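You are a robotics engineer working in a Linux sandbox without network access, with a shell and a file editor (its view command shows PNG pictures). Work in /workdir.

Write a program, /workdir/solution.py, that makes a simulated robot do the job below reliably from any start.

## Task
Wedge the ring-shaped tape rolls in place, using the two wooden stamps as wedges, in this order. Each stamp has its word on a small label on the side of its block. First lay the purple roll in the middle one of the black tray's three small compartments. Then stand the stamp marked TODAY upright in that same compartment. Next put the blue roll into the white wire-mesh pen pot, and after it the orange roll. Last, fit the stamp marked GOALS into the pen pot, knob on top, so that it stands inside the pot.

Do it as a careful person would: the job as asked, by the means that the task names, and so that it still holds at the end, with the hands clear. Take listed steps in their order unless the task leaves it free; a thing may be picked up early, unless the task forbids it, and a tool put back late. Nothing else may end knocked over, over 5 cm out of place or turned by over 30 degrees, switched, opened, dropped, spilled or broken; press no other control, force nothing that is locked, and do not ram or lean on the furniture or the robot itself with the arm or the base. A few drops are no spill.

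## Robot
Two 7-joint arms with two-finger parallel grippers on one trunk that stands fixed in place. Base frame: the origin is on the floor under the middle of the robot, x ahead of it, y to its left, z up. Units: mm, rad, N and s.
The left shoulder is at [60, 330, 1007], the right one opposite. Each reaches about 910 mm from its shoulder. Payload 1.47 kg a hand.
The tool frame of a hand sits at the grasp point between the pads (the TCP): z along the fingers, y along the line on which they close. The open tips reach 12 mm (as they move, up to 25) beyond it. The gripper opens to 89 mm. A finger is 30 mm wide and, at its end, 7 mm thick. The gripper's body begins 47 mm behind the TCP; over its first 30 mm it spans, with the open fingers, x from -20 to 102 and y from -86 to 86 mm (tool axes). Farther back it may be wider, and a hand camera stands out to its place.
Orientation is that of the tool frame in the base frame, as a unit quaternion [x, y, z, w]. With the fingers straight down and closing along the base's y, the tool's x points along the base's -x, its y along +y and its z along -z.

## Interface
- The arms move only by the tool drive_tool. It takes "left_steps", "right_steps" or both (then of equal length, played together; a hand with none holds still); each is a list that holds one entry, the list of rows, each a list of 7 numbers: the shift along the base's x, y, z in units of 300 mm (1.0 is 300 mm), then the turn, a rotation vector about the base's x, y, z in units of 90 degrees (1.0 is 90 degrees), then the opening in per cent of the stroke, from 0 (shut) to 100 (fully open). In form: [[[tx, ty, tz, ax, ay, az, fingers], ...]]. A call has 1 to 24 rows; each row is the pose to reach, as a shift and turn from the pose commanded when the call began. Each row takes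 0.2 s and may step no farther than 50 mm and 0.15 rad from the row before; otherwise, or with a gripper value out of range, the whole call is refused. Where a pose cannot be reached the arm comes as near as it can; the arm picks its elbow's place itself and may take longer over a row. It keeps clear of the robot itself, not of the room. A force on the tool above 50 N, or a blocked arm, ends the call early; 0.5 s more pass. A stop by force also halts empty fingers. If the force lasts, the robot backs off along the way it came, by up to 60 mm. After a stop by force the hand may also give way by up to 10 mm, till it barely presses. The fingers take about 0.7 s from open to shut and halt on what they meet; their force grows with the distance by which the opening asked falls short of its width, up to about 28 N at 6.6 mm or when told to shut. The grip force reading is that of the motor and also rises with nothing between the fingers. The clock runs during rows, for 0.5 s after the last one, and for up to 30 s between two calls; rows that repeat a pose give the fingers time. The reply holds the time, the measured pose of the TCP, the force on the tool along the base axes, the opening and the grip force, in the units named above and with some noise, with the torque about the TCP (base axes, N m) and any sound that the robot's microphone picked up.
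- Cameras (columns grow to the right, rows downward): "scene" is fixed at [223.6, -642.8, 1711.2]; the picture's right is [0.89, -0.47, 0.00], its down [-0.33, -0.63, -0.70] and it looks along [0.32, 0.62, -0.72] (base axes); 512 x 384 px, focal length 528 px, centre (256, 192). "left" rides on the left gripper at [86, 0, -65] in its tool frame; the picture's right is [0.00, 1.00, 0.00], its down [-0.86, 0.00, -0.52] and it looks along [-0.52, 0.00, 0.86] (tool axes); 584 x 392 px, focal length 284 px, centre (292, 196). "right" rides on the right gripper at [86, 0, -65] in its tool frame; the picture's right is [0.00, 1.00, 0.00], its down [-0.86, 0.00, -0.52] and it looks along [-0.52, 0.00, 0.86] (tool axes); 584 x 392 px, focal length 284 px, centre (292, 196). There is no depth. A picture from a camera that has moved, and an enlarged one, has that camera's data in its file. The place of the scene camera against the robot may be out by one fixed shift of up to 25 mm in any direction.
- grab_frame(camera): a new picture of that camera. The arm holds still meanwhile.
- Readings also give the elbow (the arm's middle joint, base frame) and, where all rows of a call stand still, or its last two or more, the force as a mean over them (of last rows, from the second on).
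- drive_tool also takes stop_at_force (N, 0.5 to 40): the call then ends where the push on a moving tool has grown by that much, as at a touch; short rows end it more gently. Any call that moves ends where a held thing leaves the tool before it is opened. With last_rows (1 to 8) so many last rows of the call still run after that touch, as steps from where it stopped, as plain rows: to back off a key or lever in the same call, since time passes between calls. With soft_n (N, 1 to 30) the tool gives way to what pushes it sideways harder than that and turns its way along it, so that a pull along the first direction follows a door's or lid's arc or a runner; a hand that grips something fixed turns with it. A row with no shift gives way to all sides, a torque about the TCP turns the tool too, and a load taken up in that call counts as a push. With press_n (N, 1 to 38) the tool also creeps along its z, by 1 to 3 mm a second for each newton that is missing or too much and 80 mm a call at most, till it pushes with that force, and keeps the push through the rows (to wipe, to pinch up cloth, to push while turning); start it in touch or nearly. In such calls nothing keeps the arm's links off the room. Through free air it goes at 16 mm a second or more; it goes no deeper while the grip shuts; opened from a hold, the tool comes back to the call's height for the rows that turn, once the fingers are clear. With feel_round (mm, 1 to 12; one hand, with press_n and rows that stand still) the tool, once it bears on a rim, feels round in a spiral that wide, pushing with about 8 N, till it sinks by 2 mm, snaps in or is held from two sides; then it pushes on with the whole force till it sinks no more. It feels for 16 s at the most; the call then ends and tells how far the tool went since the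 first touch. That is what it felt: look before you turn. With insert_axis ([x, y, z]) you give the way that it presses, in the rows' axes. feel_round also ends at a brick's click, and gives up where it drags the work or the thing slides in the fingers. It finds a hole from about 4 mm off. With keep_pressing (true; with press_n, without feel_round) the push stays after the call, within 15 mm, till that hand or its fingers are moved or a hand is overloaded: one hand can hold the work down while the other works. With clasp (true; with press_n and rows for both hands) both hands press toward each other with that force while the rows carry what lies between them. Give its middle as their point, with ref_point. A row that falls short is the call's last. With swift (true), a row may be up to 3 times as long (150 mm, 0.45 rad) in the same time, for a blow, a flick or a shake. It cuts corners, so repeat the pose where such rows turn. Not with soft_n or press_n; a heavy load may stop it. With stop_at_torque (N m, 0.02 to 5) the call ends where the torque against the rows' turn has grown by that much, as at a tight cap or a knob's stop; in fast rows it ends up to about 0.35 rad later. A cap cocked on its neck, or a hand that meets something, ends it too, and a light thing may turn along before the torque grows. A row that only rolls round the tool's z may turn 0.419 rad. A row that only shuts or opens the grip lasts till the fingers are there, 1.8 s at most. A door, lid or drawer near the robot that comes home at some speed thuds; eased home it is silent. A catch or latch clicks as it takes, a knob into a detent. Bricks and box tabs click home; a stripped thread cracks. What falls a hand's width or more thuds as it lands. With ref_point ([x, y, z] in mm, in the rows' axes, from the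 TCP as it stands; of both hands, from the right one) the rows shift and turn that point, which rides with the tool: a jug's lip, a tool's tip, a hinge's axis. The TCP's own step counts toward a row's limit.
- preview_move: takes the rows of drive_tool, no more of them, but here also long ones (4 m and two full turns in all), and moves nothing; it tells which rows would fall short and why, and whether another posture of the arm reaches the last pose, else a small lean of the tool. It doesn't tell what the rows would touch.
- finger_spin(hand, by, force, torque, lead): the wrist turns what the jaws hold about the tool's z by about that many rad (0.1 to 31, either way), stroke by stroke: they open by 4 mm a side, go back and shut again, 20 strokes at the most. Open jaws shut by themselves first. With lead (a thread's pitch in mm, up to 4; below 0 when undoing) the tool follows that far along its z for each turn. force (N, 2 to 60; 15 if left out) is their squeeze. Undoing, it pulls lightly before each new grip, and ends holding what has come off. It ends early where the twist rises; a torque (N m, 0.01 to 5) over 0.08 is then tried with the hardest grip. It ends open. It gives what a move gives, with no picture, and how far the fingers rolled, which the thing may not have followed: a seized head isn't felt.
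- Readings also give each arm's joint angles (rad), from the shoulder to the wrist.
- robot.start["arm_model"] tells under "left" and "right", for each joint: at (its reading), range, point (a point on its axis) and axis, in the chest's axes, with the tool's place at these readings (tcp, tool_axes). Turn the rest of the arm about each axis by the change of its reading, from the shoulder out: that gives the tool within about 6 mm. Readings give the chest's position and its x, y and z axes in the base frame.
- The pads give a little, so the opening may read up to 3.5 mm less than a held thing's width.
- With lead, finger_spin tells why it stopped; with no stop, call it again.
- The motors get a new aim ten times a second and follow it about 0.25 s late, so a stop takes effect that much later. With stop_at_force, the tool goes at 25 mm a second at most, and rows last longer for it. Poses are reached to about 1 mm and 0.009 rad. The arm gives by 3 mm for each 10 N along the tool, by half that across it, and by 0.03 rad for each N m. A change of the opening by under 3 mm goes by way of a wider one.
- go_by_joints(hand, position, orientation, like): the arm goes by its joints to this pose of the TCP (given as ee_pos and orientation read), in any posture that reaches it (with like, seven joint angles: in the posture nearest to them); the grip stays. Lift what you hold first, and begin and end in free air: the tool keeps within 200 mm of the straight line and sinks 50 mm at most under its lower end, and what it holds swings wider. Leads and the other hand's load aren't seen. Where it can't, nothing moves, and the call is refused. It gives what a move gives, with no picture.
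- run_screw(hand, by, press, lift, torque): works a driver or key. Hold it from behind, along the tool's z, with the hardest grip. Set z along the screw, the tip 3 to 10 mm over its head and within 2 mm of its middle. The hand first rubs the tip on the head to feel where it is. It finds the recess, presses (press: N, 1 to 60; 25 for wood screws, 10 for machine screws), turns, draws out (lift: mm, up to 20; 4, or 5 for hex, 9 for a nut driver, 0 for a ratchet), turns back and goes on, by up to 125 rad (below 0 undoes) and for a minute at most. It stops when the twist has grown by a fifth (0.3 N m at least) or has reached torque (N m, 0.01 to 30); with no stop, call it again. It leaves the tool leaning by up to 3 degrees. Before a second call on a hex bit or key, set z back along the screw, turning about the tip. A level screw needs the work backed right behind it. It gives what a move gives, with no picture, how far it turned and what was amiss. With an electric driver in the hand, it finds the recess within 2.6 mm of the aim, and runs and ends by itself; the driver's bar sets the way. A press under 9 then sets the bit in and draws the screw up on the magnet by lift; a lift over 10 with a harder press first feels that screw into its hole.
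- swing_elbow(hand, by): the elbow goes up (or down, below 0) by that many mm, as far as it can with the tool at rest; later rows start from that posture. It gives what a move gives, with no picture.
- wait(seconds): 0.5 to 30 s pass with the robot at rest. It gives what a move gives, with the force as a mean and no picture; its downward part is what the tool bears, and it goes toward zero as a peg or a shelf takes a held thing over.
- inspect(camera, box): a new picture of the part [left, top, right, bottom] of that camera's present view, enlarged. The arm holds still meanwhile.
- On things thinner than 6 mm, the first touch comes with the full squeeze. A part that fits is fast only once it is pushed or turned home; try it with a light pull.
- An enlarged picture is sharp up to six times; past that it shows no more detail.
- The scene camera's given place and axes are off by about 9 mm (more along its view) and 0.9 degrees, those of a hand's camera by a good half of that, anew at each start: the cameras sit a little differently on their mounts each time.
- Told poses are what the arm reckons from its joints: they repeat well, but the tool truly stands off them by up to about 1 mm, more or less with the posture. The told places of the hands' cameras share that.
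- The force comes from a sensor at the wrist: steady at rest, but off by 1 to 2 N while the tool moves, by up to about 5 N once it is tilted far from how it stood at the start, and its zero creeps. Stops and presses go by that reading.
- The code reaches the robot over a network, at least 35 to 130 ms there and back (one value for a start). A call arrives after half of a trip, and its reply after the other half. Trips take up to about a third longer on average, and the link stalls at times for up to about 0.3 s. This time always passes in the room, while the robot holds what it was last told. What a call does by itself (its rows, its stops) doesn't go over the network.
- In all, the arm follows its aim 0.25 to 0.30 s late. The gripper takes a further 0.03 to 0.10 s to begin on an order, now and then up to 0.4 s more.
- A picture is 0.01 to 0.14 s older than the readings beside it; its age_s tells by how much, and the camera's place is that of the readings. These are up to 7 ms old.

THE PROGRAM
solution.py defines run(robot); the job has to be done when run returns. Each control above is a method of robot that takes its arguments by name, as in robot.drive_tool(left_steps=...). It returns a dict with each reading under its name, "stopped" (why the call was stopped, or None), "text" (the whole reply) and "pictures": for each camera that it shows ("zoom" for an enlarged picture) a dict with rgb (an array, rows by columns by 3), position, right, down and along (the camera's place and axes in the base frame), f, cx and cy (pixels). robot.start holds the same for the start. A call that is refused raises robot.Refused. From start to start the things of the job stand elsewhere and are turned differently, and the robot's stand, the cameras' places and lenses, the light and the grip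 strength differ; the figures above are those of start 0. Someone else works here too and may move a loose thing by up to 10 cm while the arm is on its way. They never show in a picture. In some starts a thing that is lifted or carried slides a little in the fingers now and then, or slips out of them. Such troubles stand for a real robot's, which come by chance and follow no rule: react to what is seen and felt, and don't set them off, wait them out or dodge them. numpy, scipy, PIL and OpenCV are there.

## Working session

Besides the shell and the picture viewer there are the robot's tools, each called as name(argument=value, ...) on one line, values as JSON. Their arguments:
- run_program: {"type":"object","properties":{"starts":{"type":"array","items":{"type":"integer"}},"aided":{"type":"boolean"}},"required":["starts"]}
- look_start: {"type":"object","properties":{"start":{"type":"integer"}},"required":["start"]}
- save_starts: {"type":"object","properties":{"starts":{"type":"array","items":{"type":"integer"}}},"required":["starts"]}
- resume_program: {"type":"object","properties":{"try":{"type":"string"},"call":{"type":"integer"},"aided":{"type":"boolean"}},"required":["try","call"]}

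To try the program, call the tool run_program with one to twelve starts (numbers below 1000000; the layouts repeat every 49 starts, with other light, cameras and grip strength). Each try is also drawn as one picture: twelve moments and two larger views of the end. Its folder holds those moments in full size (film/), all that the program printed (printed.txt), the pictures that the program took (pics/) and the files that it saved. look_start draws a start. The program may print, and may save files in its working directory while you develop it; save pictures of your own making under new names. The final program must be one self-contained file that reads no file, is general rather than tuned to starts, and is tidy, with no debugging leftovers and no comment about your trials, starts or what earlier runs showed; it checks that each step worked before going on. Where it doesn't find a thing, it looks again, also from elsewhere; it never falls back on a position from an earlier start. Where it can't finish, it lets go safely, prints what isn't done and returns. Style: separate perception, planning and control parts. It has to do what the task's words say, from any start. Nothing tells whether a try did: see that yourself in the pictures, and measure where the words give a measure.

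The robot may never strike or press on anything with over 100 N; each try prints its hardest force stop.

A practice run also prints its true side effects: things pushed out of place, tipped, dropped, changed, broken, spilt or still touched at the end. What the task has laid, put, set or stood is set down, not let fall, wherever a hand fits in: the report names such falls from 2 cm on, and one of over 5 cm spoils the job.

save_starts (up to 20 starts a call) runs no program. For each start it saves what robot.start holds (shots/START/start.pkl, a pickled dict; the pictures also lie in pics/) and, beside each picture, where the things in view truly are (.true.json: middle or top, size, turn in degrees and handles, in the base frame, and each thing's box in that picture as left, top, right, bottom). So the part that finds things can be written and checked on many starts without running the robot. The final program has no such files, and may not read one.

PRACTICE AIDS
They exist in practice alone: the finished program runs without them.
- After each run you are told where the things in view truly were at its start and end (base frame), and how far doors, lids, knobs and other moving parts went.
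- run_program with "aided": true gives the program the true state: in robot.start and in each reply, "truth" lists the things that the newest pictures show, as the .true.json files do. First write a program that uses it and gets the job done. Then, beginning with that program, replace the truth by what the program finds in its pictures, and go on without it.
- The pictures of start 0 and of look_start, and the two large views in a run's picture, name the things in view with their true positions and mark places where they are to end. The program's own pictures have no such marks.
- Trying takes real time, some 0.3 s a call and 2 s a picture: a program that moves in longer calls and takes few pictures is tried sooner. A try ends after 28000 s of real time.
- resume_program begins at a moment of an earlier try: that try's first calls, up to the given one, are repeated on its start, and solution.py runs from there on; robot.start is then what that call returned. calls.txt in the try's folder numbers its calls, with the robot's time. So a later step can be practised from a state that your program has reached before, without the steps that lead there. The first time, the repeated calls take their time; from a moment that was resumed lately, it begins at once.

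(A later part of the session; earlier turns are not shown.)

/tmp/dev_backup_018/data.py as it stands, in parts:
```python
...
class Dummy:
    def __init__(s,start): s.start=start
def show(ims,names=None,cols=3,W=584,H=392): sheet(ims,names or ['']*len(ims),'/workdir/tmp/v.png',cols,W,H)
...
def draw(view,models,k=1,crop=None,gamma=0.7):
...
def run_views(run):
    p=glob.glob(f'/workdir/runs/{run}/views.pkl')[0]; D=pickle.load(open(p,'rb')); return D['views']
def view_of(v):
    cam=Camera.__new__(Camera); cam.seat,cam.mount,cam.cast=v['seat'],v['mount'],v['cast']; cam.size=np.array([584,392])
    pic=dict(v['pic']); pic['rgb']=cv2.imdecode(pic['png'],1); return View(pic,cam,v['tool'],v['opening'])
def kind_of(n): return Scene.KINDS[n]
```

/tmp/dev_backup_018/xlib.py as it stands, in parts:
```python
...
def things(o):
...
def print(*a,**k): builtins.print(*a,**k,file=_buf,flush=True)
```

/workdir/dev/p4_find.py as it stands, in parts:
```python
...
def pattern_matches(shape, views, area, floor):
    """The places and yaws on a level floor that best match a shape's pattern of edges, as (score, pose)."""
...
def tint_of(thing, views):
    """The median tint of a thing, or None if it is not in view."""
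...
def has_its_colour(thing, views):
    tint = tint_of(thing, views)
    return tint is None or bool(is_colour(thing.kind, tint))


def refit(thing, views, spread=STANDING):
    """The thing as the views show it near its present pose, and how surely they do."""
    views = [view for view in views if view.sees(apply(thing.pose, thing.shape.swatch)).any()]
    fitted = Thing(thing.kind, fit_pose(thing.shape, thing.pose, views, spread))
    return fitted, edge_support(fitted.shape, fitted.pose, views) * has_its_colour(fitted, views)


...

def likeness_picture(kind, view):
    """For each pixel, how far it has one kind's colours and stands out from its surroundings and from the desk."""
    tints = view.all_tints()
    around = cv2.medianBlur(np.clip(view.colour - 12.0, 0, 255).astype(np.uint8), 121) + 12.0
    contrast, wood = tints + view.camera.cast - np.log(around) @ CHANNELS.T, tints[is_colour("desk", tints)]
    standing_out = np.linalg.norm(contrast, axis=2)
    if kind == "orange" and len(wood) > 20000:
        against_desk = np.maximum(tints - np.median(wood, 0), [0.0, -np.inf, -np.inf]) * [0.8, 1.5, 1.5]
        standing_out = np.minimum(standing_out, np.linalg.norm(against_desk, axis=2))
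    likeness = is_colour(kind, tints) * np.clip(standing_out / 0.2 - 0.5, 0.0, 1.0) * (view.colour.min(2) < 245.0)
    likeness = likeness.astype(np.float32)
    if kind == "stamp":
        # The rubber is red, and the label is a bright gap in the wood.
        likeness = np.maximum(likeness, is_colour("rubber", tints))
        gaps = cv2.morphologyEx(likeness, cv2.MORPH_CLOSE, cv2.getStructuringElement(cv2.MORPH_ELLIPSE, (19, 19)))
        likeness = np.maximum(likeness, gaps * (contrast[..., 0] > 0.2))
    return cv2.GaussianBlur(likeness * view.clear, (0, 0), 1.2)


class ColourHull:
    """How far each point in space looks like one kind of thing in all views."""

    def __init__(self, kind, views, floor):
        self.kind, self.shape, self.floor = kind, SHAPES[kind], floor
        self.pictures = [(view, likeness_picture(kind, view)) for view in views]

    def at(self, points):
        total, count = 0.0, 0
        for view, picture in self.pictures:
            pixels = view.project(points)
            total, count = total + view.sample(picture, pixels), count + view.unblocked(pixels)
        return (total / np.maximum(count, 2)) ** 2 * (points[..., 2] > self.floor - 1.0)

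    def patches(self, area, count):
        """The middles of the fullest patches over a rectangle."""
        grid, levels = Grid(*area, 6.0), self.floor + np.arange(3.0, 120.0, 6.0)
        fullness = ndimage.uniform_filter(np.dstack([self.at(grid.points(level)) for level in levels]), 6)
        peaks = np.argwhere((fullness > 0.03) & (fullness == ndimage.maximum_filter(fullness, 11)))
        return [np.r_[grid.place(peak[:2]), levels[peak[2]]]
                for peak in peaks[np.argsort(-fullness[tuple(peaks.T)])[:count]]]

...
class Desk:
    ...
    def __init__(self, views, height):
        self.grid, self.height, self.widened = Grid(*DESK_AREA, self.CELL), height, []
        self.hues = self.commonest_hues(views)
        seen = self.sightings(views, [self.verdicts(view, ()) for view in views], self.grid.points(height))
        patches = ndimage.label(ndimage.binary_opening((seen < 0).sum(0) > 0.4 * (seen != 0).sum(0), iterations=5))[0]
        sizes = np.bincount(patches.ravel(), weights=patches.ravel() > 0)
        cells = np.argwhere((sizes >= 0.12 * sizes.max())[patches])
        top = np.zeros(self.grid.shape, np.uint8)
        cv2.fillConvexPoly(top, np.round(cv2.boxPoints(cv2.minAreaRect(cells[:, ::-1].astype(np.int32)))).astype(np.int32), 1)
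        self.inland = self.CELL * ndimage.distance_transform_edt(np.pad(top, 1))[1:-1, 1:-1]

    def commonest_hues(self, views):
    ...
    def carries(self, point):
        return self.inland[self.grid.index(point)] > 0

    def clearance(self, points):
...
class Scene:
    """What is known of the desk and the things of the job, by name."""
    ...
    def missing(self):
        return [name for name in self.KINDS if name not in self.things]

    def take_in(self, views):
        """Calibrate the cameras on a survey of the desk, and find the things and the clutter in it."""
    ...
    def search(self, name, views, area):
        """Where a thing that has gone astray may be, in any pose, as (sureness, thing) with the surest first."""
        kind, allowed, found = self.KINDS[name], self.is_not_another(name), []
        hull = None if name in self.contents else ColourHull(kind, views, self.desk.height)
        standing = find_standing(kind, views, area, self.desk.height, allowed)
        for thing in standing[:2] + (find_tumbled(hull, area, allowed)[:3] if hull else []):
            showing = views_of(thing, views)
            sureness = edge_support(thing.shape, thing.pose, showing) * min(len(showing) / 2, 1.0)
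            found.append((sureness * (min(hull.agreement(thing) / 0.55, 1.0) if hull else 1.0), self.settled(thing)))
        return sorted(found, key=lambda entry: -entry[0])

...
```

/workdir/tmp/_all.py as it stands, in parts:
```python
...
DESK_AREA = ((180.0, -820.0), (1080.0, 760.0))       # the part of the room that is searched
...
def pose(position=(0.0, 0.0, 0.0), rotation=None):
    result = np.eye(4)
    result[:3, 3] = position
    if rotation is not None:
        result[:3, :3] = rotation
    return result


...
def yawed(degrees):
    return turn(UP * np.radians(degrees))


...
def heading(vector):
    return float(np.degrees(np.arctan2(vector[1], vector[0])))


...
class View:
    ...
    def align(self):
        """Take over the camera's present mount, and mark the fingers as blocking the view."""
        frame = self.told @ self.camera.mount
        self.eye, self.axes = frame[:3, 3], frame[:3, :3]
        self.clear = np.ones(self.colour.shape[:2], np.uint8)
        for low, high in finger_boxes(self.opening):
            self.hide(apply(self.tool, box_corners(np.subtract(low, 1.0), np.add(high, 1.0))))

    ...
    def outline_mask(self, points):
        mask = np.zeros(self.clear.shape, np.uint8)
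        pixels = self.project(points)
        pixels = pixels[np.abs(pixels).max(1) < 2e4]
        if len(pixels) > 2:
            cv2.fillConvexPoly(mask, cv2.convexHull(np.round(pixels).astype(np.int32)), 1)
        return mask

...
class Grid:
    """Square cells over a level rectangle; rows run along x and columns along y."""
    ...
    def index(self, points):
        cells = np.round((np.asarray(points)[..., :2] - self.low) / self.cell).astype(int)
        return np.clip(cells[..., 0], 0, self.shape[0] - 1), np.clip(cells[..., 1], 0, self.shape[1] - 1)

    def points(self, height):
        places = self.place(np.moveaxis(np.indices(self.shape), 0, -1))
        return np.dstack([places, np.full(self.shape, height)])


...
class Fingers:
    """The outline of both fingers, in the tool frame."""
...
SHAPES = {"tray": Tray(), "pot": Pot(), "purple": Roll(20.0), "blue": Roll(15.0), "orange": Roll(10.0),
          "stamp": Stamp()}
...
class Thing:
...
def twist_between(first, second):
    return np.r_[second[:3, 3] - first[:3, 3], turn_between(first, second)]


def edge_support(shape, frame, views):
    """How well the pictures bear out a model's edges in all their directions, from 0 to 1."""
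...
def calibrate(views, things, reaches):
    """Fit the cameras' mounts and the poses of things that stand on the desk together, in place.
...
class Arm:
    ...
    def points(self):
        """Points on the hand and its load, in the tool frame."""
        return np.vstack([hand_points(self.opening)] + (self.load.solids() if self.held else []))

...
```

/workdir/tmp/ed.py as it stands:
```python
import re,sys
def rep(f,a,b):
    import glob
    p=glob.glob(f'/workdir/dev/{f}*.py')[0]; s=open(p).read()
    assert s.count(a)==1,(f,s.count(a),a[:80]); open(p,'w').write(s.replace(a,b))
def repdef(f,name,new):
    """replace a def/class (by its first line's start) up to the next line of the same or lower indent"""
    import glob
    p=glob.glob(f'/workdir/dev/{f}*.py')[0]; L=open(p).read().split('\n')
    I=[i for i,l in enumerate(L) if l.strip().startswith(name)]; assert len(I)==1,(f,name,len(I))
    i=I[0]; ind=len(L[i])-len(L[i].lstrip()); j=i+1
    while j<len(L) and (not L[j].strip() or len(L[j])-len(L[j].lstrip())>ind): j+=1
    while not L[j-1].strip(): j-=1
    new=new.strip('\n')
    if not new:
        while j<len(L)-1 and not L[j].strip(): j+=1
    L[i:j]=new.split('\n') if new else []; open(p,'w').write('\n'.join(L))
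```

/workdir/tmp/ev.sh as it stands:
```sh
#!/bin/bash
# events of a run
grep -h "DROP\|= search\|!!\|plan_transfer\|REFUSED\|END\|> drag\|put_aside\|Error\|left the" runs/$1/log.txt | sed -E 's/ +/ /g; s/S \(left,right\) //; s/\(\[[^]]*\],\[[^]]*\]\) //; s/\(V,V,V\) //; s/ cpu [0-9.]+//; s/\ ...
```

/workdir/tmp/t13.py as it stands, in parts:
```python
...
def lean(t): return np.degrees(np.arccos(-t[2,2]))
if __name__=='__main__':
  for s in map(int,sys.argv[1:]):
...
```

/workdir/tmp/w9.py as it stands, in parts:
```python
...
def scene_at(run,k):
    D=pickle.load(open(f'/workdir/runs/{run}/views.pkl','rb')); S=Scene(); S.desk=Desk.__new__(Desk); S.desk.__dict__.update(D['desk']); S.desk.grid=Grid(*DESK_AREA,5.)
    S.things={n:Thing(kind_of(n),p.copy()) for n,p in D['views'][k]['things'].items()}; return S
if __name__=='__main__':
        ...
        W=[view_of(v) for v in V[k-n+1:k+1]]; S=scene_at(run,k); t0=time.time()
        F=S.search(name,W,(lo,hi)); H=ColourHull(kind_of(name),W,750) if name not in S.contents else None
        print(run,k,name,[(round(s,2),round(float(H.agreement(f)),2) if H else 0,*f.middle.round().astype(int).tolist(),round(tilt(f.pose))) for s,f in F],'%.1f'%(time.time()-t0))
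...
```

```bash
cd /workdir && cp -r dev /tmp/dev_backup_019 && tmp/ev.sh 019_start12 190 | head -50; echo; tmp/ev.sh 019_start18 190 | head -40
```

```text
 42.9 c28 = plan_transfer purple RollInCell -> T(6.2 right w42+15 [655.6 -284.9 789.6 y-45 l20 r0] RollInCell)
 61.1 c30 !! Trouble the purple thing was moved
 61.1 c30 = plan_transfer purple RollInCell -> T(7.0 right w42+15 [662.1 -240.3 789.6 y-75 l20 r-0] RollInCell)
 66.0 c32 !! Trouble the purple thing was moved
 66.0 c32 = plan_transfer purple RollInCell -> T(7.4 right w42+15 [664.9 -214.8 789.6 y45 l20 r0] RollInCell)
 104.4 c53 = plan_transfer TODAY StampInCell -> T(1.5 left w31+15 [415.1 -140.5 815.8 y-18 l20 r-0] StampInCell) 
 139.1 c64 DROP TODAY [554.1 -93.9 847.0 y58.9 t45.7]
 143.3 c67 !! Trouble test drop
 183.9 c80 = search TODAY -> ((0.59,stamp[628.6 -59.8 797.5 y56 l58 r-29])) ERR [-0. 0.2 -0.5] yaw 1.0
 209.2 c89 = search TODAY -> ((0.66,stamp[628.6 -60.5 797.6 y-125 l-58 r29])) ERR [ 0. -0.6 -0.5] yaw 0.7
 209.2 c89 = plan_transfer TODAY StampInCell -> T(18.3 left w31+15 [645.0 -7.6 788.0 y-93 l5 r0] OnDesk)
 258.2 c110 > put_aside left
 361.5 c181 = plan_transfer TODAY StampInCell -> T(16.2 left w31+15 [490.2 100.9 777.0 y-15 l5 r0] OnDesk)
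 384.6 c189 = search TODAY -> ((0.61,stamp[546.3 64.1 768.8 y-124.5 t90.3])) ERR [-0.9 0.2 -0.4] yaw 0.5
 398.2 c195 = search TODAY -> ((0.63,stamp[546.1 64.4 768.3 y-124.6 t89.4])) ERR [-1. 0.5 -0.3] yaw 0.4
 398.2 c195 !! Trouble the TODAY thing was not in its place
 398.2 c195 = plan_transfer TODAY StampInCell -> T(5.9 right w31+15 [490.7 102.7 782.5 y145 l-37 r-0] StampInCell) 
 453.0 c216 = search TODAY -> ((0.66,stamp[546.8 64.5 765.3 y-125.4 t88.7]),(0.28,stamp[491.2 71.9 874.1 y-34 l-68 r-39]),(0.00,stamp[669.6 92.4 749.6 y60.5 t0.0]),..4) ERR [ 0.1 -0.9 -2.8] 
 466.1 c222 = search TODAY -> ((0.65,stamp[546.8 65.7 768.9 y54.7 t90.1])) ERR [-0. 0.2 -0.2] yaw -0.3
 466.1 c222 !! Trouble the grip on the TODAY thing failed
 466.1 c222 = plan_transfer TODAY StampInCell -> T(5.9 right w31+15 [491.7 104.6 782.2 y145 l-38 r0] StampInCell) 
 521.3 c242 = search TODAY -> ((0.68,stamp[546.7 64.7 768.3 y-126.1 t89.8]),(0.24,stamp[437.0 155.7 850.5 y34.0 t83.3]),(0.00,stamp[669.6 91.6 749.6 y60.6 t0.0]),..4) ERR [-0.8 -0.3 -0.6] ya
 535.9 c248 = search TODAY -> ((0.64,stamp[546.8 65.9 769.0 y54.7 t90.2])) ERR [-1. 0.4 -0.2] yaw -0.3
 535.9 c248 !! Trouble the grip on the TODAY thing failed
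 535.9 c248 = plan_transfer TODAY StampInCell -> T(5.9 right w31+15 [491.7 104.9 782.2 y145 l-38 r-0] StampInCell) 
 589.1 c268 = search TODAY -> ((0.71,stamp[547.3 65.7 768.0 y-125.9 t89.7]),(0.20,stamp[479.6 75.4 864.9 y29.0 t95.8]),(0.20,stamp[478.8 160.6 878.5 y74 l-71 r28]),..5) ERR [-0.3 -0.5 -0.8] 
 589.1 c268 !! Trouble the grip on the TODAY thing failed
 589.1 c268 = plan_transfer TODAY StampInCell -> T(5.9 right w31+15 [492.7 105.2 781.8 y144 l-38 r-0] StampInCell) 
 644.3 c289 = search TODAY -> ((0.68,stamp[546.6 66.6 768.7 y-125.9 t89.5]),(0.26,stamp[490.4 75.0 877.1 y-36 l-67 r-34]),(0.18,stamp[480.1 161.8 878.3 y91 l-75 r-20]),..4) ERR [-1. 0.4 0. ]
 657.2 c295 = search TODAY -> ((0.65,stamp[546.7 67.2 768.3 y54.4 t90.2])) ERR [-1. 0.9 -0.8] yaw 0.4
 657.2 c295 !! Trouble the grip on the TODAY thing failed
 657.2 c295 = plan_transfer TODAY StampInCell -> T(5.9 right w31+15 [491.8 106.5 781.5 y144 l-38 r-0] StampInCell) 
 711.4 c315 = search TODAY -> ((0.69,stamp[546.1 67.1 769.0 y53.4 t90.3]),(0.30,stamp[489.0 78.7 885.7 y-41 l-62 r-7]),(0.16,stamp[475.2 163.3 874.4 y12.4 t100.0]),..5) ERR [-0.2 -0.7 -0.2] 
 724.4 c321 = search TODAY -> ((0.66,stamp[546.0 67.9 768.7 y-126.1 t89.8])) ERR [-0.6 -0.1 -0.2] yaw -0.1
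 724.4 c321 !! Trouble the grip on the TODAY thing failed
 724.4 c321 = plan_transfer TODAY StampInCell -> T(5.9 right w31+15 [491.5 107.7 782.3 y144 l-38 r-0] StampInCell) 
 777.7 c341 = search TODAY -> ((0.70,stamp[546.7 67.7 768.4 y-126.7 t90.0]),(0.28,stamp[439.7 157.7 849.6 y-140.7 t79.6]),(0.18,stamp[478.1 74.7 859.0 y18.3 t86.4]),..5) ERR [-0.5 0. -0.5] y
 777.7 c341 !! Trouble the grip on the TODAY thing failed
 777.7 c341 = plan_transfer TODAY StampInCell -> T(5.9 right w31+15 [492.7 108.2 781.9 y143 l-38 r-1] StampInCell) 
 834.5 c363 = search TODAY -> ((0.73,stamp[546.5 69.2 768.5 y53.0 t89.8]),(0.19,stamp[465.4 167.3 857.6 y-173.4 t87.5]),(0.12,stamp[334.8 212.6 761.6 y46.3 t69.1]),..5) ERR [-0.7 -0.3 -0.4] 
 834.5 c363 !! Trouble the grip on the TODAY thing failed
 834.5 c363 = plan_transfer TODAY StampInCell -> T(5.9 right w31+15 [492.6 109.8 782.2 y143 l-38 r-0] StampInCell) 
 889.2 c385 = search TODAY -> ((0.72,stamp[545.7 70.2 768.4 y-127.2 t89.7]),(0.22,stamp[464.7 167.7 861.2 y-171.0 t89.4]),(0.16,stamp[476.1 79.0 861.0 y18.7 t89.7]),..5) ERR [-0.3 0.7 -0.4] 
 889.2 c385 !! Trouble the grip on the TODAY thing failed
 889.2 c385 = plan_transfer TODAY StampInCell -> T(5.9 right w31+15 [492.0 110.9 782.2 y143 l-38 r0] StampInCell) 
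 942.7 c406 = search TODAY -> ((0.70,stamp[545.2 70.2 768.4 y52.3 t89.7]),(0.27,stamp[429.4 130.8 832.2 y116.7 t48.3]),(0.18,stamp[438.1 160.1 852.8 y-149.2 t83.6]),..5) ERR [-0.6 0. -0.4] y
 955.3 c412 = search TODAY -> ((0.66,stamp[545.4 70.9 769.2 y-127.3 t89.9])) ERR [-0.6 0.5 0.3] yaw -0.3
 955.3 c412 !! Trouble the grip on the TODAY thing failed
 955.3 c412 = plan_transfer TODAY StampInCell -> T(5.9 right w31+15 [491.5 111.5 782.8 y143 l-38 r2] StampInCell) 
1009.7 c433 = search TODAY -> ((0.71,stamp[545.2 71.2 768.5 y52.1 t89.9]),(0.19,stamp[466.3 167.1 853.8 y7.0 t76.8]),(0.00,stamp[667.8 94.9 749.6 y58.4 t0.0]),..4) ERR [-0.6 0.2 -0.5] yaw 0.

 42.8 c28 = plan_transfer purple RollInCell -> T(4.1 right w42+15 [557.1 -247.5 779.7 y-30 l-0 r-0] RollInCell)
 63.6 c31 !! Trouble the purple thing was moved
 63.6 c31 = plan_transfer purple RollInCell -> T(3.8 right w42+15 [549.5 -293.9 779.7 y-30 l0 r-0] RollInCell)
 69.3 c33 !! Trouble the purple thing was moved
 69.3 c33 = plan_transfer purple RollInCell -> T(3.7 right w42+15 [547.9 -304.6 779.7 y-30 l0 r-0] RollInCell)
 85.0 c40 DROP purple [503.6 -82.8 832.9 y52.4 t32.2]
 89.0 c43 !! Trouble test drop
 97.3 c49 = search purple -> ((0.86,purple[502.9 -128.9 753.9 y-45.5 t0.0]),(0.42,purple[503.2 -129.5 749.9 y-0.0 t0.0]),(0.14,purple[525.1 -15.3 849.7 y175.7 t37.7]),..4) ERR [-0.1 0.1 -0.1
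 97.3 c49 = plan_transfer purple RollInCell -> T(7.0 right w42+15 [502.9 -128.9 783.7 y30 l0 r0] RollInCell)
 133.4 c69 = plan_transfer TODAY StampInCell -> T(0.9 left w31+15 [397.0 -249.5 816.4 y2 l-0 r0] StampInCell) 
 182.2 c92 = plan_transfer blue RollInPot -> T(3.8 left w42+15 [525.6 308.7 778.2 y30 l-0 r0] RollInPot)
 198.6 c99 DROP blue [599.9 257.7 889.4 y33.9 t34.7]
 202.4 c102 !! Trouble test drop
 212.9 c108 = search blue -> ((0.63,blue[636.1 250.5 753.6 y114.6 t1.1]),(0.39,blue[634.9 250.2 749.9 y0.0 t0.0]),(0.18,blue[582.4 238.5 863.4 y12.5 t15.4]),..4) ERR [-0. -0.6 0.1]
 227.1 c114 = search blue -> ((0.68,blue[635.9 250.7 754.2 y-58.0 t1.1]),(0.32,blue[635.7 247.4 749.9 y0.0 t0.0])) ERR [-0.2 -0.4 0.7]
 227.1 c114 = plan_transfer orange RollInPot -> T(4.1 left w42+15 [401.9 342.1 776.2 y45 l0 r0] RollInPot) 
 241.8 c121 DROP orange [627.2 259.7 893.7 y44.6 t21.4]
 246.1 c124 !! Trouble test drop
 258.0 c130 = search orange -> ((0.46,orange[526.6 72.9 844.7 y52.3 t47.5]),(0.43,orange[599.8 137.5 788.5 y-144.5 t67.3]),(0.35,orange[519.4 126.8 765.0 y66.0 t67.3])) ERR [ 20.7 123.3 84. 
 270.8 c136 = search orange -> ((0.24,orange[508.8 -16.5 803.2 y-157.3 t58.0])) ERR [-1.4 36.6 41.9]
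 282.1 c142 = search orange -> ((0.32,orange[670.2 129.6 765.8 y179.8 t86.4])) ERR [ 34.3 -126.4 5.1]
 294.7 c148 = search orange -> ((0.31,orange[378.1 146.4 797.7 y81.2 t83.2])) ERR [-132.8 200.6 34.3]
 310.2 c155 = search orange -> ((0.25,orange[488.2 128.3 784.7 y174.0 t82.7])) ERR [-17.5 177.4 21.4]
 352.8 c183 = search orange (V,V,V,..12) ((180.00,-820.00),(1080.00,760.00)) -> ((0.15,orange[811.8 512.8 755.0 y-147.3 t14.1])) ERR [192.2 241.9 -9.2]
 364.5 c185 = search orange (V) -> ((0.17,orange[752.5 512.1 896.7 y179.3 t85.9])) ERR [133.5 235.2 128.1]
 388.9 c204 = search orange (V,V,V,..8) ((180.00,-820.00),(1080.00,760.00)) -> ((0.26,orange[510.9 -19.9 803.6 y-104.5 t63.2])) ERR [ 0.5 33.9 41.9]
 411.5 c211 = search orange -> ((0.34,orange[439.3 -11.3 871.6 y-88.4 t83.4])) ERR [-61.8 42.7 108.2]
 411.5 c211 !! Hopeless lost sight of the orange thing
 422.6 c213 END ['put the orange roll into the pen pot', 'fit the GOALS stamp into the pen pot'] 
```

```bash
cd /workdir && cat tmp/t11.py tmp/w6.py; ls runs/019_start19 runs/019_start19/pics | head -30
```

```text
import sys; sys.path.insert(0,'/workdir/dev')
from data import *
ims=[]
for s in SV:
    V,T=survey_views(s); L=true_things(T); A=V['left']+V['right']; t0=time.time()
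    S=Scene(); S.take_in(A)
    E=np.array([min(((t.pose-u.pose)[:3,3] for u in L if u.kind==t.kind),key=np.linalg.norm) for t in S.things.values()])
    print(s,S.missing(),'mean',E.mean(0),'dev %.1f'%abs(E-E.mean(0)).max(),'%.1fs'%(time.time()-t0))
    pickle.dump((S.desk.__dict__|{'grid':None},{n:t.pose for n,t in S.things.items()}),open(f'tmp/scene{s}.pkl','wb'))
    C=S.desk; hm=cv2.applyColorMap(np.clip(C.widened[0]*255/200,0,255).astype(np.uint8),cv2.COLORMAP_TURBO)[...,::-1].copy(); hm[C.inland==0]=0
    for t in L:
        i,j=C.grid.index(t.middle); cv2.circle(hm,(int(j),int(i)),4,(255,255,255),1)
    ims+=[hm[::-1,::-1]]
show(ims,cols=4,W=317,H=181)
import sys; sys.path.insert(0,'/workdir/dev'); sys.path.insert(0,'/workdir/tmp')
from data import *
from t13 import make_scene, lean
rng=np.random.default_rng(1)
def dense(th):
    s=th.shape
    if isinstance(s,Roll): return apply(th.pose,np.vstack([circle(21,z,40) for z in np.linspace(0,s.height,5)]))
    return apply(th.pose,np.vstack([box_wires((-31,-15.2,0),(31,15.2,16),2.)]+[circle(r,z,24) for z,r in s.balls]+[circle(15.9*np.cos(a),60.8+15.9*np.sin(a),20) for a in (.3,.6,.9,1.2,1.5)]))
mode=sys.argv[1]
for s in map(int,sys.argv[2:]):
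  for trial in range(3):
    S=make_scene(s); R=Dummy(pickle.load(open(f'shots/{s}/start.pkl','rb'))); arms=[Arm(R,h) for h in HANDS]; out=[]; t0=time.time()
    for a in arms: a.pose=a.mirrored(*PARKING)
    if mode[0]=='s': name='GOALS'; S.contents['pot']=['blue','orange']; goal=StampInPot(S)
    else: name=['purple','blue','orange'][trial]; goal=RollInPot(S) if trial else RollInCell(S)
    th=S.things[name]; tray=mode[1]=='t'
    while True:
        p=apply(S.things['tray'].pose,[rng.uniform(-140,140),rng.uniform(-110,110),4]) if tray else np.array([rng.uniform(400,750),rng.uniform(-500,300),750])
        base=th.shape.lying if mode[2]=='A' else np.eye(4) if mode[2]=='F' else pose(rotation=turn([0,np.radians(108),0])) if mode[2]=='B' else pose(rotation=turn([np.radians(118),0,0]))
        th.pose=pose(p,yawed(rng.uniform(0,360)))@base; th.pose[2,3]+=p[2]-th.lowest
        c=S.clearance(dense(th)+[0,0,1.5],[name]); P=dense(th)
        if c.min()>0.5 and S.desk.inland[S.desk.grid.index(p)]>40 and S.desk.clearance(P).min()>3 and (tray or (not S.in_tray(p) and c.min()<30)) and (mode[2]!='F' or c[P[:,2]>p[2]+8].min()<9): break
    out.append(f'{apply(inverse(S.things["tray"].pose),th.middle)[:2].round()} H{heading(th.pose[:,2]):.0f}')
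    for k in range(4):
        p=plan_transfer(S,arms,name,goal)
        if p.arm is None:
            d=plan_drag(S,arms,name)
            if d is None: out.append('FAIL'); break
            w=(d[2]-d[1])[:3,3]; th.pose=shifted(th.pose,w-6*unit(w)); out.append(f'drag {d[0].hand[0]} {lean(d[1]):.0f}'); continue
        a=p.arm; g=p.grasp
        a.pose=shifted(p.tool,UP*25); a.held=name; a.load=Thing(th.kind,inverse(g)); a.opening=p.width
        (c,),tg=placing_costs(S,a,name,p.goal,g[None],p.width); tg=tg[c.argmin()]; c=c.min()
        r=plan_route(S,a,p.goal.entry(tg)@g,[p.goal.container]); q,e=a.model.solve(r)
        out.append(f"{a.hand[0]} w{p.width:.0f}+{p.play:.0f} {lean(p.tool):.0f}>{lean(tg@g):.0f} t{tilt(tg):.0f} c{p.cost:.1f}"+(f" bad{np.isinf(e).sum()}/{len(r)}" if np.isinf(e).any() else ''))
        a.pose=a.mirrored(*PARKING); a.held=None; th.pose=tg
        if tilt(tg)>112: th.pose=pose((*tg[:2,3],750),yawed(heading(tg[:,2])+90))@th.shape.lying
        if p.goal is goal: break
    print(mode,s,' | '.join(out),'%.0fs'%(time.time()-t0),flush=True)
runs/019_start19:
calls.txt
film
film.png
log.txt
pics
printed.txt
solution.py
views.pkl

runs/019_start19/pics:
000_left.json
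000_left.png
000_right.json
000_right.png
000_scene.json
000_scene.png
005_right.json
005_right.png
007_right.json
007_right.png
009_right.json
009_right.png
012_right.json
012_right.png
014_right.json
014_right.png
017_right.json
017_right.png
020_left.json
```

```bash
cd /workdir/tmp && cat > e40.py <<'EOF'
from ed import *
rep('p4','''def likeness_picture(kind, view):
    """For each pixel, how far it has one kind's colours and stands out from its surroundings and from the desk."""
''','''def likeness_picture(kind, view):
    """For each pixel, how far it has one kind's colours and stands out from its surroundings and from the wood."""
''')
rep('p4','''    def __init__(self, kind, views, floor):
        self.kind, self.shape, self.floor = kind, SHAPES[kind], floor
        self.pictures = [(view, likeness_picture(kind, view)) for view in views]
''','''    def __init__(self, kind, views, desk):
        self.kind, self.shape, self.floor = kind, SHAPES[kind], desk.height
        backdrop = desk.grid.points(desk.height)[desk.inland > -40.0]
        self.pictures = [(view, likeness_picture(kind, view) * view.outline_mask(backdrop)) for view in views]
''')
rep('p4','''        return (total / np.maximum(count, 2)) ** 2 * (points[..., 2] > self.floor - 1.0)
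''','''        return (total / np.maximum(count, 2.5)) ** 2 * (points[..., 2] > self.floor - 1.0)
''')
rep('p4','''        """The middles of the fullest patches over a rectangle."""
        grid, levels = Grid(*area, 6.0), self.floor + np.arange(3.0, 120.0, 6.0)
        fullness = ndimage.uniform_filter(np.dstack([self.at(grid.points(level)) for level in levels]), 6)
''','''        """The middles of the fullest patches over a rectangle; the higher up, the less a patch counts."""
        grid, levels = Grid(*area, 6.0), self.floor + np.arange(3.0, 120.0, 6.0)
        fullness = ndimage.uniform_filter(np.dstack([self.at(grid.points(level)) for level in levels]), 6)
        fullness *= np.exp((self.floor - levels) / 120.0)
''')
rep('p4','ColourHull(kind, views, self.desk.height)','ColourHull(kind, views, self.desk)')
rep('p4','''        self.inland = self.CELL * ndimage.distance_transform_edt(np.pad(top, 1))[1:-1, 1:-1]
''','''        inside, outside = ndimage.distance_transform_edt(np.pad(top, 1))[1:-1, 1:-1], ndimage.distance_transform_edt(1 - top)
        self.inland = self.CELL * (inside - outside)                 # distance from the edge; negative beyond it
''')
rep('p4','''        return self.inland[self.grid.index(point)] > 0
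''','''        return self.inland[self.grid.index(point)] > -25.0
''')
EOF
python3 e40.py; cd ..; grep -n "inland" dev/p*.py
python3 - <<'EOF'
import re
s=open('/workdir/tmp/w9.py').read()
s=s.replace("S.desk.grid=Grid(*DESK_AREA,5.)","S.desk.grid=Grid(*DESK_AREA,5.)\n    if S.desk.inland.min()>=0: S.desk.inland=S.desk.inland-5*ndimage.distance_transform_edt(S.desk.inland==0)").replace("ColourHull(kind_of(name),W,750)","ColourHull(kind_of(name),W,S.desk)")
open('/workdir/tmp/w9.py','w').write(s)
EOF
cat > tmp/w10.py <<'EOF'
import sys; sys.path.insert(0,'/workdir/dev'); sys.path.insert(0,'/workdir/tmp')
from data import *
run=sys.argv[1]; V=run_views(run)[:12]
W=[]
cams={}
for v in V:
    w=view_of(v)
    if v['hand'] not in cams: cams[v['hand']]=w.camera; w.camera.mount=np.eye(4); w.camera.cast=np.zeros(3,np.float32)
    w.camera=cams[v['hand']]; w.align(); W.append(w)
S=Scene(); S.take_in(W); print(S.missing(), {n:(t.pose[:3,3].round(),S.desk.inland[S.desk.grid.index(t.middle)].round()) for n,t in S.things.items()})
EOF
python3 tmp/w10.py 019_start19
```

```text
dev/p4_find.py:125:        backdrop = desk.grid.points(desk.height)[desk.inland > -40.0]
dev/p4_find.py:260:        self.inland = self.CELL * (inside - outside)                 # distance from the edge; negative beyond it
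dev/p4_find.py:287:        heights, standing = np.zeros(self.grid.shape, np.float32), self.inland > 2 * self.CELL
dev/p4_find.py:302:        return self.inland[self.grid.index(point)] > -25.0
dev/p5_plan.py:172:        tolls += (loads[..., 2] + skyline[under] - 2 * desk.height) / 40.0 + 8.0 * np.exp(-desk.inland[under] / 50.0)
dev/p5_plan.py:470:    inland = scene.desk.inland[scene.desk.grid.index(points)]
dev/p5_plan.py:471:    costs = np.where((room > 48.0) & (inland > 50.0) & ~scene.in_tray(points), 30.0 / (inland + 1.0) - room / 20.0, np.inf)
['tray', 'pot', 'purple', 'blue', 'orange', 'TODAY', 'GOALS'] {}
```

```bash
cd /workdir && grep -A9 "take_in" runs/019_start19/log.txt | cut -c1-150; grep -c VIEW runs/019_start19/log.txt; head -30 runs/019_start19/log.txt | cut -c1-150
```

```text
  41.6 c28    = take_in (V,V,V,..12) -> None  cpu 5.7
  48.9 c29    . go_by r   [330.0 -520.3 1040.2 y-40 l25 r0] w 88.7 F [0.4, 0.0, -0.4] q -0.6 -0.9 0.0 2.7 -0.1 0.9 0.1  
  48.9 c30    VIEW 12
  50.8 c31    . go_by r   [600.0 -559.4 1059.9 y-20 l35 r0] w 88.7 F [-0.2, -0.1, -0.6] q -0.4 -0.0 -0.0 2.1 0.1 0.5 -0.1  
  50.8 c32    VIEW 13
  52.5 c33    . go_by r   [640.1 -228.8 1060.1 y10 l45 r-0] w 88.7 F [0.3, 0.0, -0.8] q 0.2 -0.1 0.0 2.2 0.0 0.2 0.0  
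  52.5 c34    VIEW 14
  54.1 c35    . go_by r   [379.9 -200.1 1041.0 y20 l25 r-0] w 88.7 F [-0.3, -0.2, 0.2] q 0.4 -0.8 0.0 2.7 -0.0 0.9 0.0  
  54.1 c36    VIEW 15
  56.1 c37    . go_by r   [269.6 -470.4 1080.2 y-30 l0 r-0] w 88.7 F [0.3, 0.2, 0.3] q -0.6 -0.8 -0.0 2.4 -0.0 1.6 -0.1  
--
  65.6 c46    = take_in (V,V,V,..20) -> None 
            tray [571.2 -79.2 749.7 y178.9 t0.0]
            pot [654.8 178.9 749.7 y-0.0 t0.0]
            purple [694.2 -274.1 749.7 y-0.0 t0.0]
            blue [560.4 233.1 749.7 y0.0 t0.0]
            orange [698.8 517.3 749.7 y0.0 t0.0]
            TODAY [516.6 -484.1 749.7 y105.2 t0.0]
            GOALS [591.8 -505.2 749.7 y27.7 t0.0] cpu 17.4
  65.6 c46  > do_step purple RollInCell
  65.6 c46    = plan_transfer S (left,right) purple RollInCell -> T(4.5 right w42+15 [694.2 -274.1 779.4 y-45 l-0 r0] RollInCell)  cpu 2.5
83
   0.0 c0   > explore 
   3.6 c1     . go_by l   [270.2 469.7 1079.7 y30 l-0 r-0] w 88.7 F [0.0, 0.0, 0.1] q -0.6 -0.8 -0.0 2.4 -0.0 1.6 -0.1  
   7.0 c2     . go_by r   [269.7 -470.2 1080.4 y-30 l-0 r-0] w 88.7 F [-0.2, -0.1, 0.0] q -0.6 -0.8 -0.0 2.4 -0.0 1.6 -0.1  
   8.7 c3     . go_by r   [449.7 -449.5 1040.2 y0 l30 r-0] w 88.7 F [0.1, -0.2, -0.2] q -0.4 -0.6 0.0 2.6 0.3 0.7 -0.5  
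   8.7 c4     VIEW 0
  10.3 c5     . go_by r   [700.5 -399.4 1079.5 y0 l40 r-0] w 88.7 F [0.0, 0.3, -0.4] q -0.2 0.1 0.0 1.9 0.2 0.5 -0.2  
  10.3 c6     VIEW 1
  11.9 c7     . go_by r   [699.7 -59.1 1079.9 y20 l40 r0] w 88.7 F [0.1, 0.1, -0.4] q 0.4 0.3 0.0 1.7 -0.1 0.5 0.1  
  11.9 c8     VIEW 2
  13.7 c9     . go_by r   [469.4 -59.5 1040.4 y20 l30 r-0] w 88.7 F [-0.1, -0.1, -0.2] q 0.6 -0.3 -0.0 2.3 -0.2 0.6 0.4  
  13.7 c10    VIEW 3
  16.5 c11    . go_by r   [499.9 -100.6 1040.2 y100 l5 r0] w 88.7 F [0.0, -0.1, -0.4] q 0.6 0.0 -0.1 1.8 0.1 1.3 -1.3  
  16.5 c12    VIEW 4
  20.7 c13    . go_by r   [520.1 -330.4 1040.5 y-90 l5 r-0] w 88.7 F [0.0, -0.2, -0.6] q 0.1 -0.1 -0.0 1.9 -0.1 1.3 1.6  
  20.7 c14    VIEW 5
  23.4 c15    . go_by r   [269.9 -470.1 1079.8 y-30 l0 r-0] w 88.7 F [0.1, 0.1, -0.4] q -0.6 -0.8 -0.0 2.4 -0.0 1.6 -0.1  
  25.2 c16    . go_by l   [450.3 449.9 1039.5 y-0 l30 r-0] w 88.7 F [-0.2, 0.3, -0.1] q -0.4 -0.6 0.0 2.6 0.3 0.7 -0.5  
  25.2 c17    VIEW 6
  27.0 c18    . go_by l   [700.0 399.8 1080.3 y0 l40 r-0] w 88.7 F [-0.2, -0.1, 0.1] q -0.2 0.1 0.1 1.9 0.2 0.5 -0.2  
  27.0 c19    VIEW 7
  29.2 c20    . go_by l   [700.5 61.5 1080.1 y-20 l40 r0] w 88.7 F [-0.2, 0.1, 0.0] q 0.4 0.3 0.0 1.7 -0.1 0.5 0.1  
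  29.2 c21    VIEW 8
  31.6 c22    . go_by l   [470.9 60.1 1040.0 y-20 l30 r0] w 88.7 F [0.1, 0.0, 0.1] q 0.6 -0.3 0.0 2.3 -0.2 0.6 0.4  
  31.6 c23    VIEW 9
  34.5 c24    . go_by l   [501.0 100.2 1039.9 y-100 l5 r-0] w 88.7 F [-0.1, 0.0, -0.1] q 0.5 0.0 -0.1 1.8 0.1 1.3 -1.3  
  34.5 c25    VIEW 10
  38.7 c26    . go_by l   [520.3 329.9 1039.5 y90 l5 r0] w 88.7 F [0.0, -0.2, -0.1] q 0.3 -0.1 -0.2 1.9 -0.1 1.3 1.7  
  38.7 c27    VIEW 11
  41.6 c28    . go_by l   [270.0 470.0 1080.1 y30 l0 r-0] w 88.7 F [0.0, -0.1, -0.1] q -0.6 -0.8 -0.0 2.4 -0.0 1.6 -0.1  
  41.6 c28    = take_in (V,V,V,..12) -> None  cpu 5.7
```

```bash
cd /workdir && cat >> tmp/w10.py <<'EOF'
M=pattern_matches(SHAPES['tray'],W,DESK_AREA,750.)
for sc,fr in M[:8]:
    g=Thing('tray',fr); t,s=refit(g,W); print(round(float(sc),2),fr[:3,3],heading(fr[:,0]),has_its_colour(g,W),tint_of(g,W),t.pose[:3,3],heading(t.pose[:,0]),s,edge_support(t.shape,t.pose,W))
for c in cams.values(): print(twist_between(np.eye(4),c.mount)*[1,1,1,57,57,57])
fr=pose((571.2,-79.2,749.7),yawed(178.9))
show([draw(w,[(SHAPES['tray'],fr),(Fingers(w.opening),w.tool)]) for w in [W[i] for i in (2,3,4,5,9,10)]])
EOF
python3 tmp/w10.py 019_start19
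```

```text
['tray', 'pot', 'purple', 'blue', 'orange', 'TODAY', 'GOALS'] {}
0.56 [570. -80. 750.] 180.0 True [4.18 0.15 0.09] [568.9  -78.87 750.  ] 178.8388716548187 0.3196288111963693 0.318278516118471
0.38 [ 568. -164.  750.] 0.0 True [4.29 0.18 0.12] [ 566.7  -163.72  750.  ] -1.0580087015754245 0.16139500204699547 0.15948749086898023
0.33 [570.  -2. 750.] 180.0 True [4.22 0.17 0.11] [568.78  -2.05 750.  ] 179.53251656893767 0.14117545995363134 0.14117545995363134
0.31 [474. -78. 750.] 180.0 True [4.3  0.16 0.1 ] [474.03 -76.88 750.  ] 178.81849991700966 0.16828160664737704 0.16828160664737704
0.3 [670. -80. 750.] 180.0 True [4.22 0.17 0.11] [667.32 -80.87 750.  ] 178.85848547296771 0.19578810598859808 0.19345706514921623
0.28 [ 568. -240.  750.] 0.0 False [4.39 0.39 0.27] [ 566.73 -238.61  750.  ] -0.4459735396076417 0.0 0.10080444273036084
0.28 [570.  74. 750.] 0.0 True [4.33 0.19 0.14] [571.74  72.37 750.  ] -0.9882148892063416 0.15100206268914873 0.15100206268914873
0.25 [ 452. -648.  750.] -90.00000000000001 False [4.59 0.45 0.3 ] [ 449.34 -653.45  750.  ] -90.15025842628724 0.0 0.18376166213705844
[ 3.99 -1.57  0.02 -0.04 -0.59  0.27]
[-0.23  2.21  7.33  2.05 -0.65  3.4 ]
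```

View /workdir/tmp/v.png

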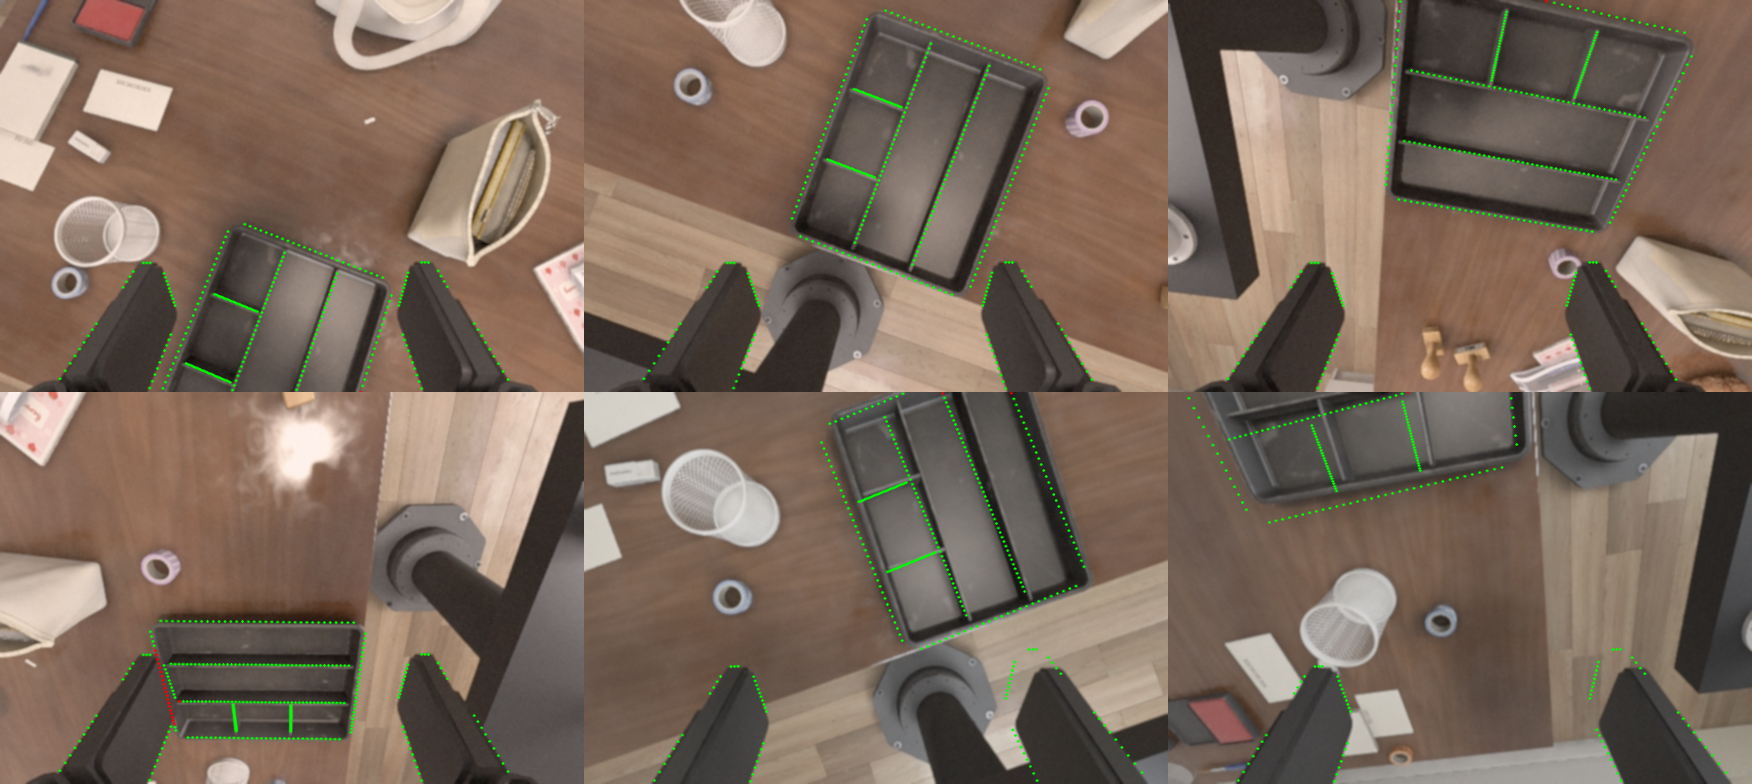

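```bash
cd /workdir && cat > tmp/w11.py <<'EOF'
import sys; sys.path.insert(0,'/workdir/dev'); sys.path.insert(0,'/workdir/tmp')
from data import *
def fresh(run,n=12):
    V=run_views(run)[:n]; W=[]; cams={}
    for v in V:
        w=view_of(v)
        if v['hand'] not in cams: cams[v['hand']]=w.camera; w.camera.mount=np.eye(4); w.camera.cast=np.zeros(3,np.float32)
        w.camera=cams[v['hand']]; w.align(); W.append(w)
    return W,cams
RUNS=[p.split('/')[-2] for p in sorted(glob.glob('/workdir/runs/01[389]*/views.pkl'))]
if __name__=='__main__':
  for run in RUNS:
    W,cams=fresh(run); out=[]; last=run_views(run)
    for h,c in cams.items():
        w=[x for x in W if x.camera is c]; t0=time.time()
        calibrate(w, [], (12, 12, 9, 7, 5, 4, 3, 2, 1.5, 1, 1))
        fin=[v['mount'] for v in last[12:] if v['hand']==h]
        out.append('%s s%.2f %s fin %s %.1fs'%(h[0],np.mean([edge_support(Fingers(x.opening),x.tool,[x]) for x in w]),(twist_between(np.eye(4),c.mount)*[1,1,1,57,57,57]).round(1),(twist_between(np.eye(4),fin[-1])*[1,1,1,57,57,57]).round(1) if fin else '',time.time()-t0))
    print(run,*out,sep=' | ')
EOF
python3 tmp/w11.py
```

```text
013_start10 | r s0.85 [-0.5 -2.3  3.6 -0.2 -0.5 -0.4] fin [-1.  -1.8  3.2  0.1 -0.3 -0.4] 0.3s | l s0.81 [-1.6  0.1 -0.8 -0.2 -0.2 -0. ] fin [-1.3  0.6 -1.   0.1 -0.3  0.1] 0.3s
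013_start11 | r s0.81 [-5.  -0.5 -2.8 -0.7  0.4  0.3] fin [-5.1 -0.3 -2.9 -0.5  0.5  0.3] 0.2s | l s0.85 [ 3.6 -3.4  1.5 -0.1  0.   0.1] fin [ 3.5 -3.2  1.3  0.1  0.1  0. ] 0.3s
013_start12 | r s0.84 [-2.3  1.9  5.7 -0.2 -0.2 -0.5] fin [-2.5  2.3  5.5  0.1 -0.2 -0.6] 0.3s | l s0.78 [-5.8 -1.1  7.9 -0.6 -0.  -0.1] fin [-6.  -0.7  7.6 -0.4  0.  -0.2] 0.2s
013_start13 | r s0.85 [ 1.6  1.   1.2 -0.8  0.   0.3] fin [ 1.5  1.3  1.  -0.6  0.1  0.3] 0.4s | l s0.81 [-1.2  0.5  7.1 -0.6  0.6 -0.1] fin [-1.2  0.9  6.9 -0.4  0.6 -0. ] 0.2s
013_start14 | r s0.80 [ 3.7  6.6 -1.9  0.1 -0.3  0.1] fin [ 3.7  7.2 -2.1  0.5 -0.3  0. ] 0.2s | l s0.79 [-2.3  6.  -1.4 -0.3  0.1  0.3] fin [-2.7  6.6 -1.9 -0.   0.2  0.1] 0.2s
013_start15 | r s0.82 [ 5.   1.2  2.9 -0.3 -0.7 -0.1] fin [ 5.   1.4  2.8 -0.1 -0.7 -0.1] 0.2s | l s0.79 [ 1.4  0.8  1.1 -0.6  0.   0. ] fin [ 1.1  1.1  0.9 -0.4  0.1 -0.1] 0.2s
013_start2 | r s0.84 [-1.2 -3.3  0.7 -0.1 -0.1  0.1] fin [-1.4 -3.   0.5  0.1  0.   0. ] 0.3s | l s0.80 [-4.  -3.6  3.5 -0.5 -0.2 -0.5] fin [-3.9 -3.4  3.3 -0.3 -0.1 -0.4] 0.3s
013_start4 | r s0.83 [ -1.8  -2.8 -16.5  -0.2   0.3   0. ] fin [ -2.5  -2.5 -16.7  -0.1   0.6  -0.1] 0.3s | l s0.78 [ 6.  -3.9  1.4 -0.2 -0.   0.2] fin [ 6.  -3.5  1.1  0.  -0.   0.2] 0.3s
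013_start5 | r s0.80 [ 0.4  5.1  7.7 -0.3 -0.3  0.4] fin [ 0.1  5.6  7.4  0.1 -0.3  0.2] 0.3s | l s0.81 [ 1.1 -3.3 -1.  -0.3  0.1 -0.7] fin [ 1.  -3.1 -1.2 -0.1  0.2 -0.8] 0.3s
013_start6 | r s0.80 [-5.2  2.5  0.9 -0.1 -0.1  0.4] fin [-5.4  3.   0.7  0.3 -0.   0.4] 0.3s | l s0.81 [-1.9 -1.5  2.3 -0.7  0.3  0.3] fin [-1.5 -1.   2.  -0.3  0.1  0.4] 0.3s
013_start7 | r s0.85 [ 0.2 -0.2  3.4  0.   0.4  0.1] fin [0.  0.4 3.2 0.4 0.5 0. ] 0.4s | l s0.82 [ 8.2  1.8 -4.4 -0.3  0.2  0. ] fin [ 8.1  2.  -4.6 -0.1  0.2 -0.1] 0.3s
013_start8 | r s0.82 [ 2.2  1.3 -1.9  0.1  0.1  0.2] fin [ 1.9  1.8 -2.2  0.4  0.2  0.2] 0.3s | l s0.81 [-4.2  1.1 -3.2 -0.1  0.  -0.3] fin [-4.5  1.5 -3.3  0.2  0.1 -0.4] 0.3s
018_start12 | r s0.84 [-2.3  1.9  5.7 -0.2 -0.2 -0.5] fin [-2.5  2.3  5.5  0.  -0.1 -0.6] 0.3s | l s0.78 [-5.8 -1.1  7.8 -0.6 -0.1 -0.1] fin [-5.9 -0.7  7.6 -0.4 -0.  -0.2] 0.3s
018_start16 | r s0.85 [ 0.4  4.  -2.8 -0.3  0.   0.5] fin [ 0.4  4.1 -2.8 -0.2  0.   0.6] 0.4s | l s0.83 [-4.3 -0.8  3.5 -0.1  0.1  0.2] fin  0.3s
018_start17 | r s0.79 [ 3.9 -1.8  4.2 -0.8 -0.5  0. ] fin [ 3.7 -1.5  4.  -0.6 -0.4 -0. ] 0.4s | l s0.81 [ 1.7 -1.7  1.4 -0.3 -0.  -0.2] fin [ 2.1 -1.3  1.1 -0.  -0.2 -0.1] 0.4s
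018_start6 | r s0.80 [-5.1  2.5  1.  -0.1 -0.1  0.4] fin [-5.5  3.   0.7  0.2  0.   0.3] 0.3s | l s0.81 [-1.9 -1.5  2.3 -0.7  0.3  0.3] fin [-1.7 -1.   2.  -0.3  0.2  0.3] 0.3s
019_start12 | r s0.83 [-2.2  1.8  5.7 -0.3 -0.2 -0.5] fin [-2.3  2.2  5.5 -0.  -0.2 -0.5] 0.3s | l s0.78 [-5.9 -1.1  7.8 -0.6 -0.  -0.1] fin [-5.9 -0.7  7.5 -0.3 -0.  -0.1] 0.3s
019_start16 | r s0.84 [ 0.4  4.  -2.8 -0.3  0.   0.5] fin [ 0.4  4.3 -2.9 -0.1  0.   0.5] 0.3s | l s0.83 [-4.3 -0.8  3.5 -0.1  0.1  0.2] fin [-4.2 -0.4  3.2  0.2  0.1  0.1] 0.2s
019_start18 | r s0.81 [ 1.1 -0.5 -6.2 -0.2 -0.3 -0.5] fin [ 1.6 -0.1 -6.6  0.1 -0.4 -0.2] 0.4s | l s0.80 [ 0.8  2.1 12.  -0.9  0.3  0.3] fin [ 1.1  2.6 11.7 -0.6  0.2  0.3] 0.2s
019_start19 | r s0.83 [ 4.  -1.6  0.  -0.  -0.6  0.3] fin [ 3.9 -0.9 -0.4  0.4 -0.5  0.3] 0.4s | l s0.58 [-0.2  2.2  7.3  2.  -0.7  3.4] fin [-5.3 -2.6 13.3  0.2 -0.4 -0. ] 0.4s
019_start21 | r s0.77 [ 3.6  1.3 -8.2  0.1  0.1  0.2] fin [ 3.4  1.7 -8.4  0.3  0.2  0.3] 0.3s | l s0.79 [-3.8  2.   7.6 -0.4  0.1 -0.1] fin [-4.   2.4  7.4 -0.1  0.2 -0.1] 0.2s
019_start22 | r s0.82 [ 3.5 -1.5 -0.4 -0.6 -0.6 -0.4] fin [ 3.3 -1.  -0.7 -0.3 -0.5 -0.4] 0.3s | l s0.85 [ 2.3 -2.5 -2.5 -0.2 -0.  -0.6] fin [ 2.5 -2.3 -2.6 -0.1 -0.1 -0.6] 0.3s
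```

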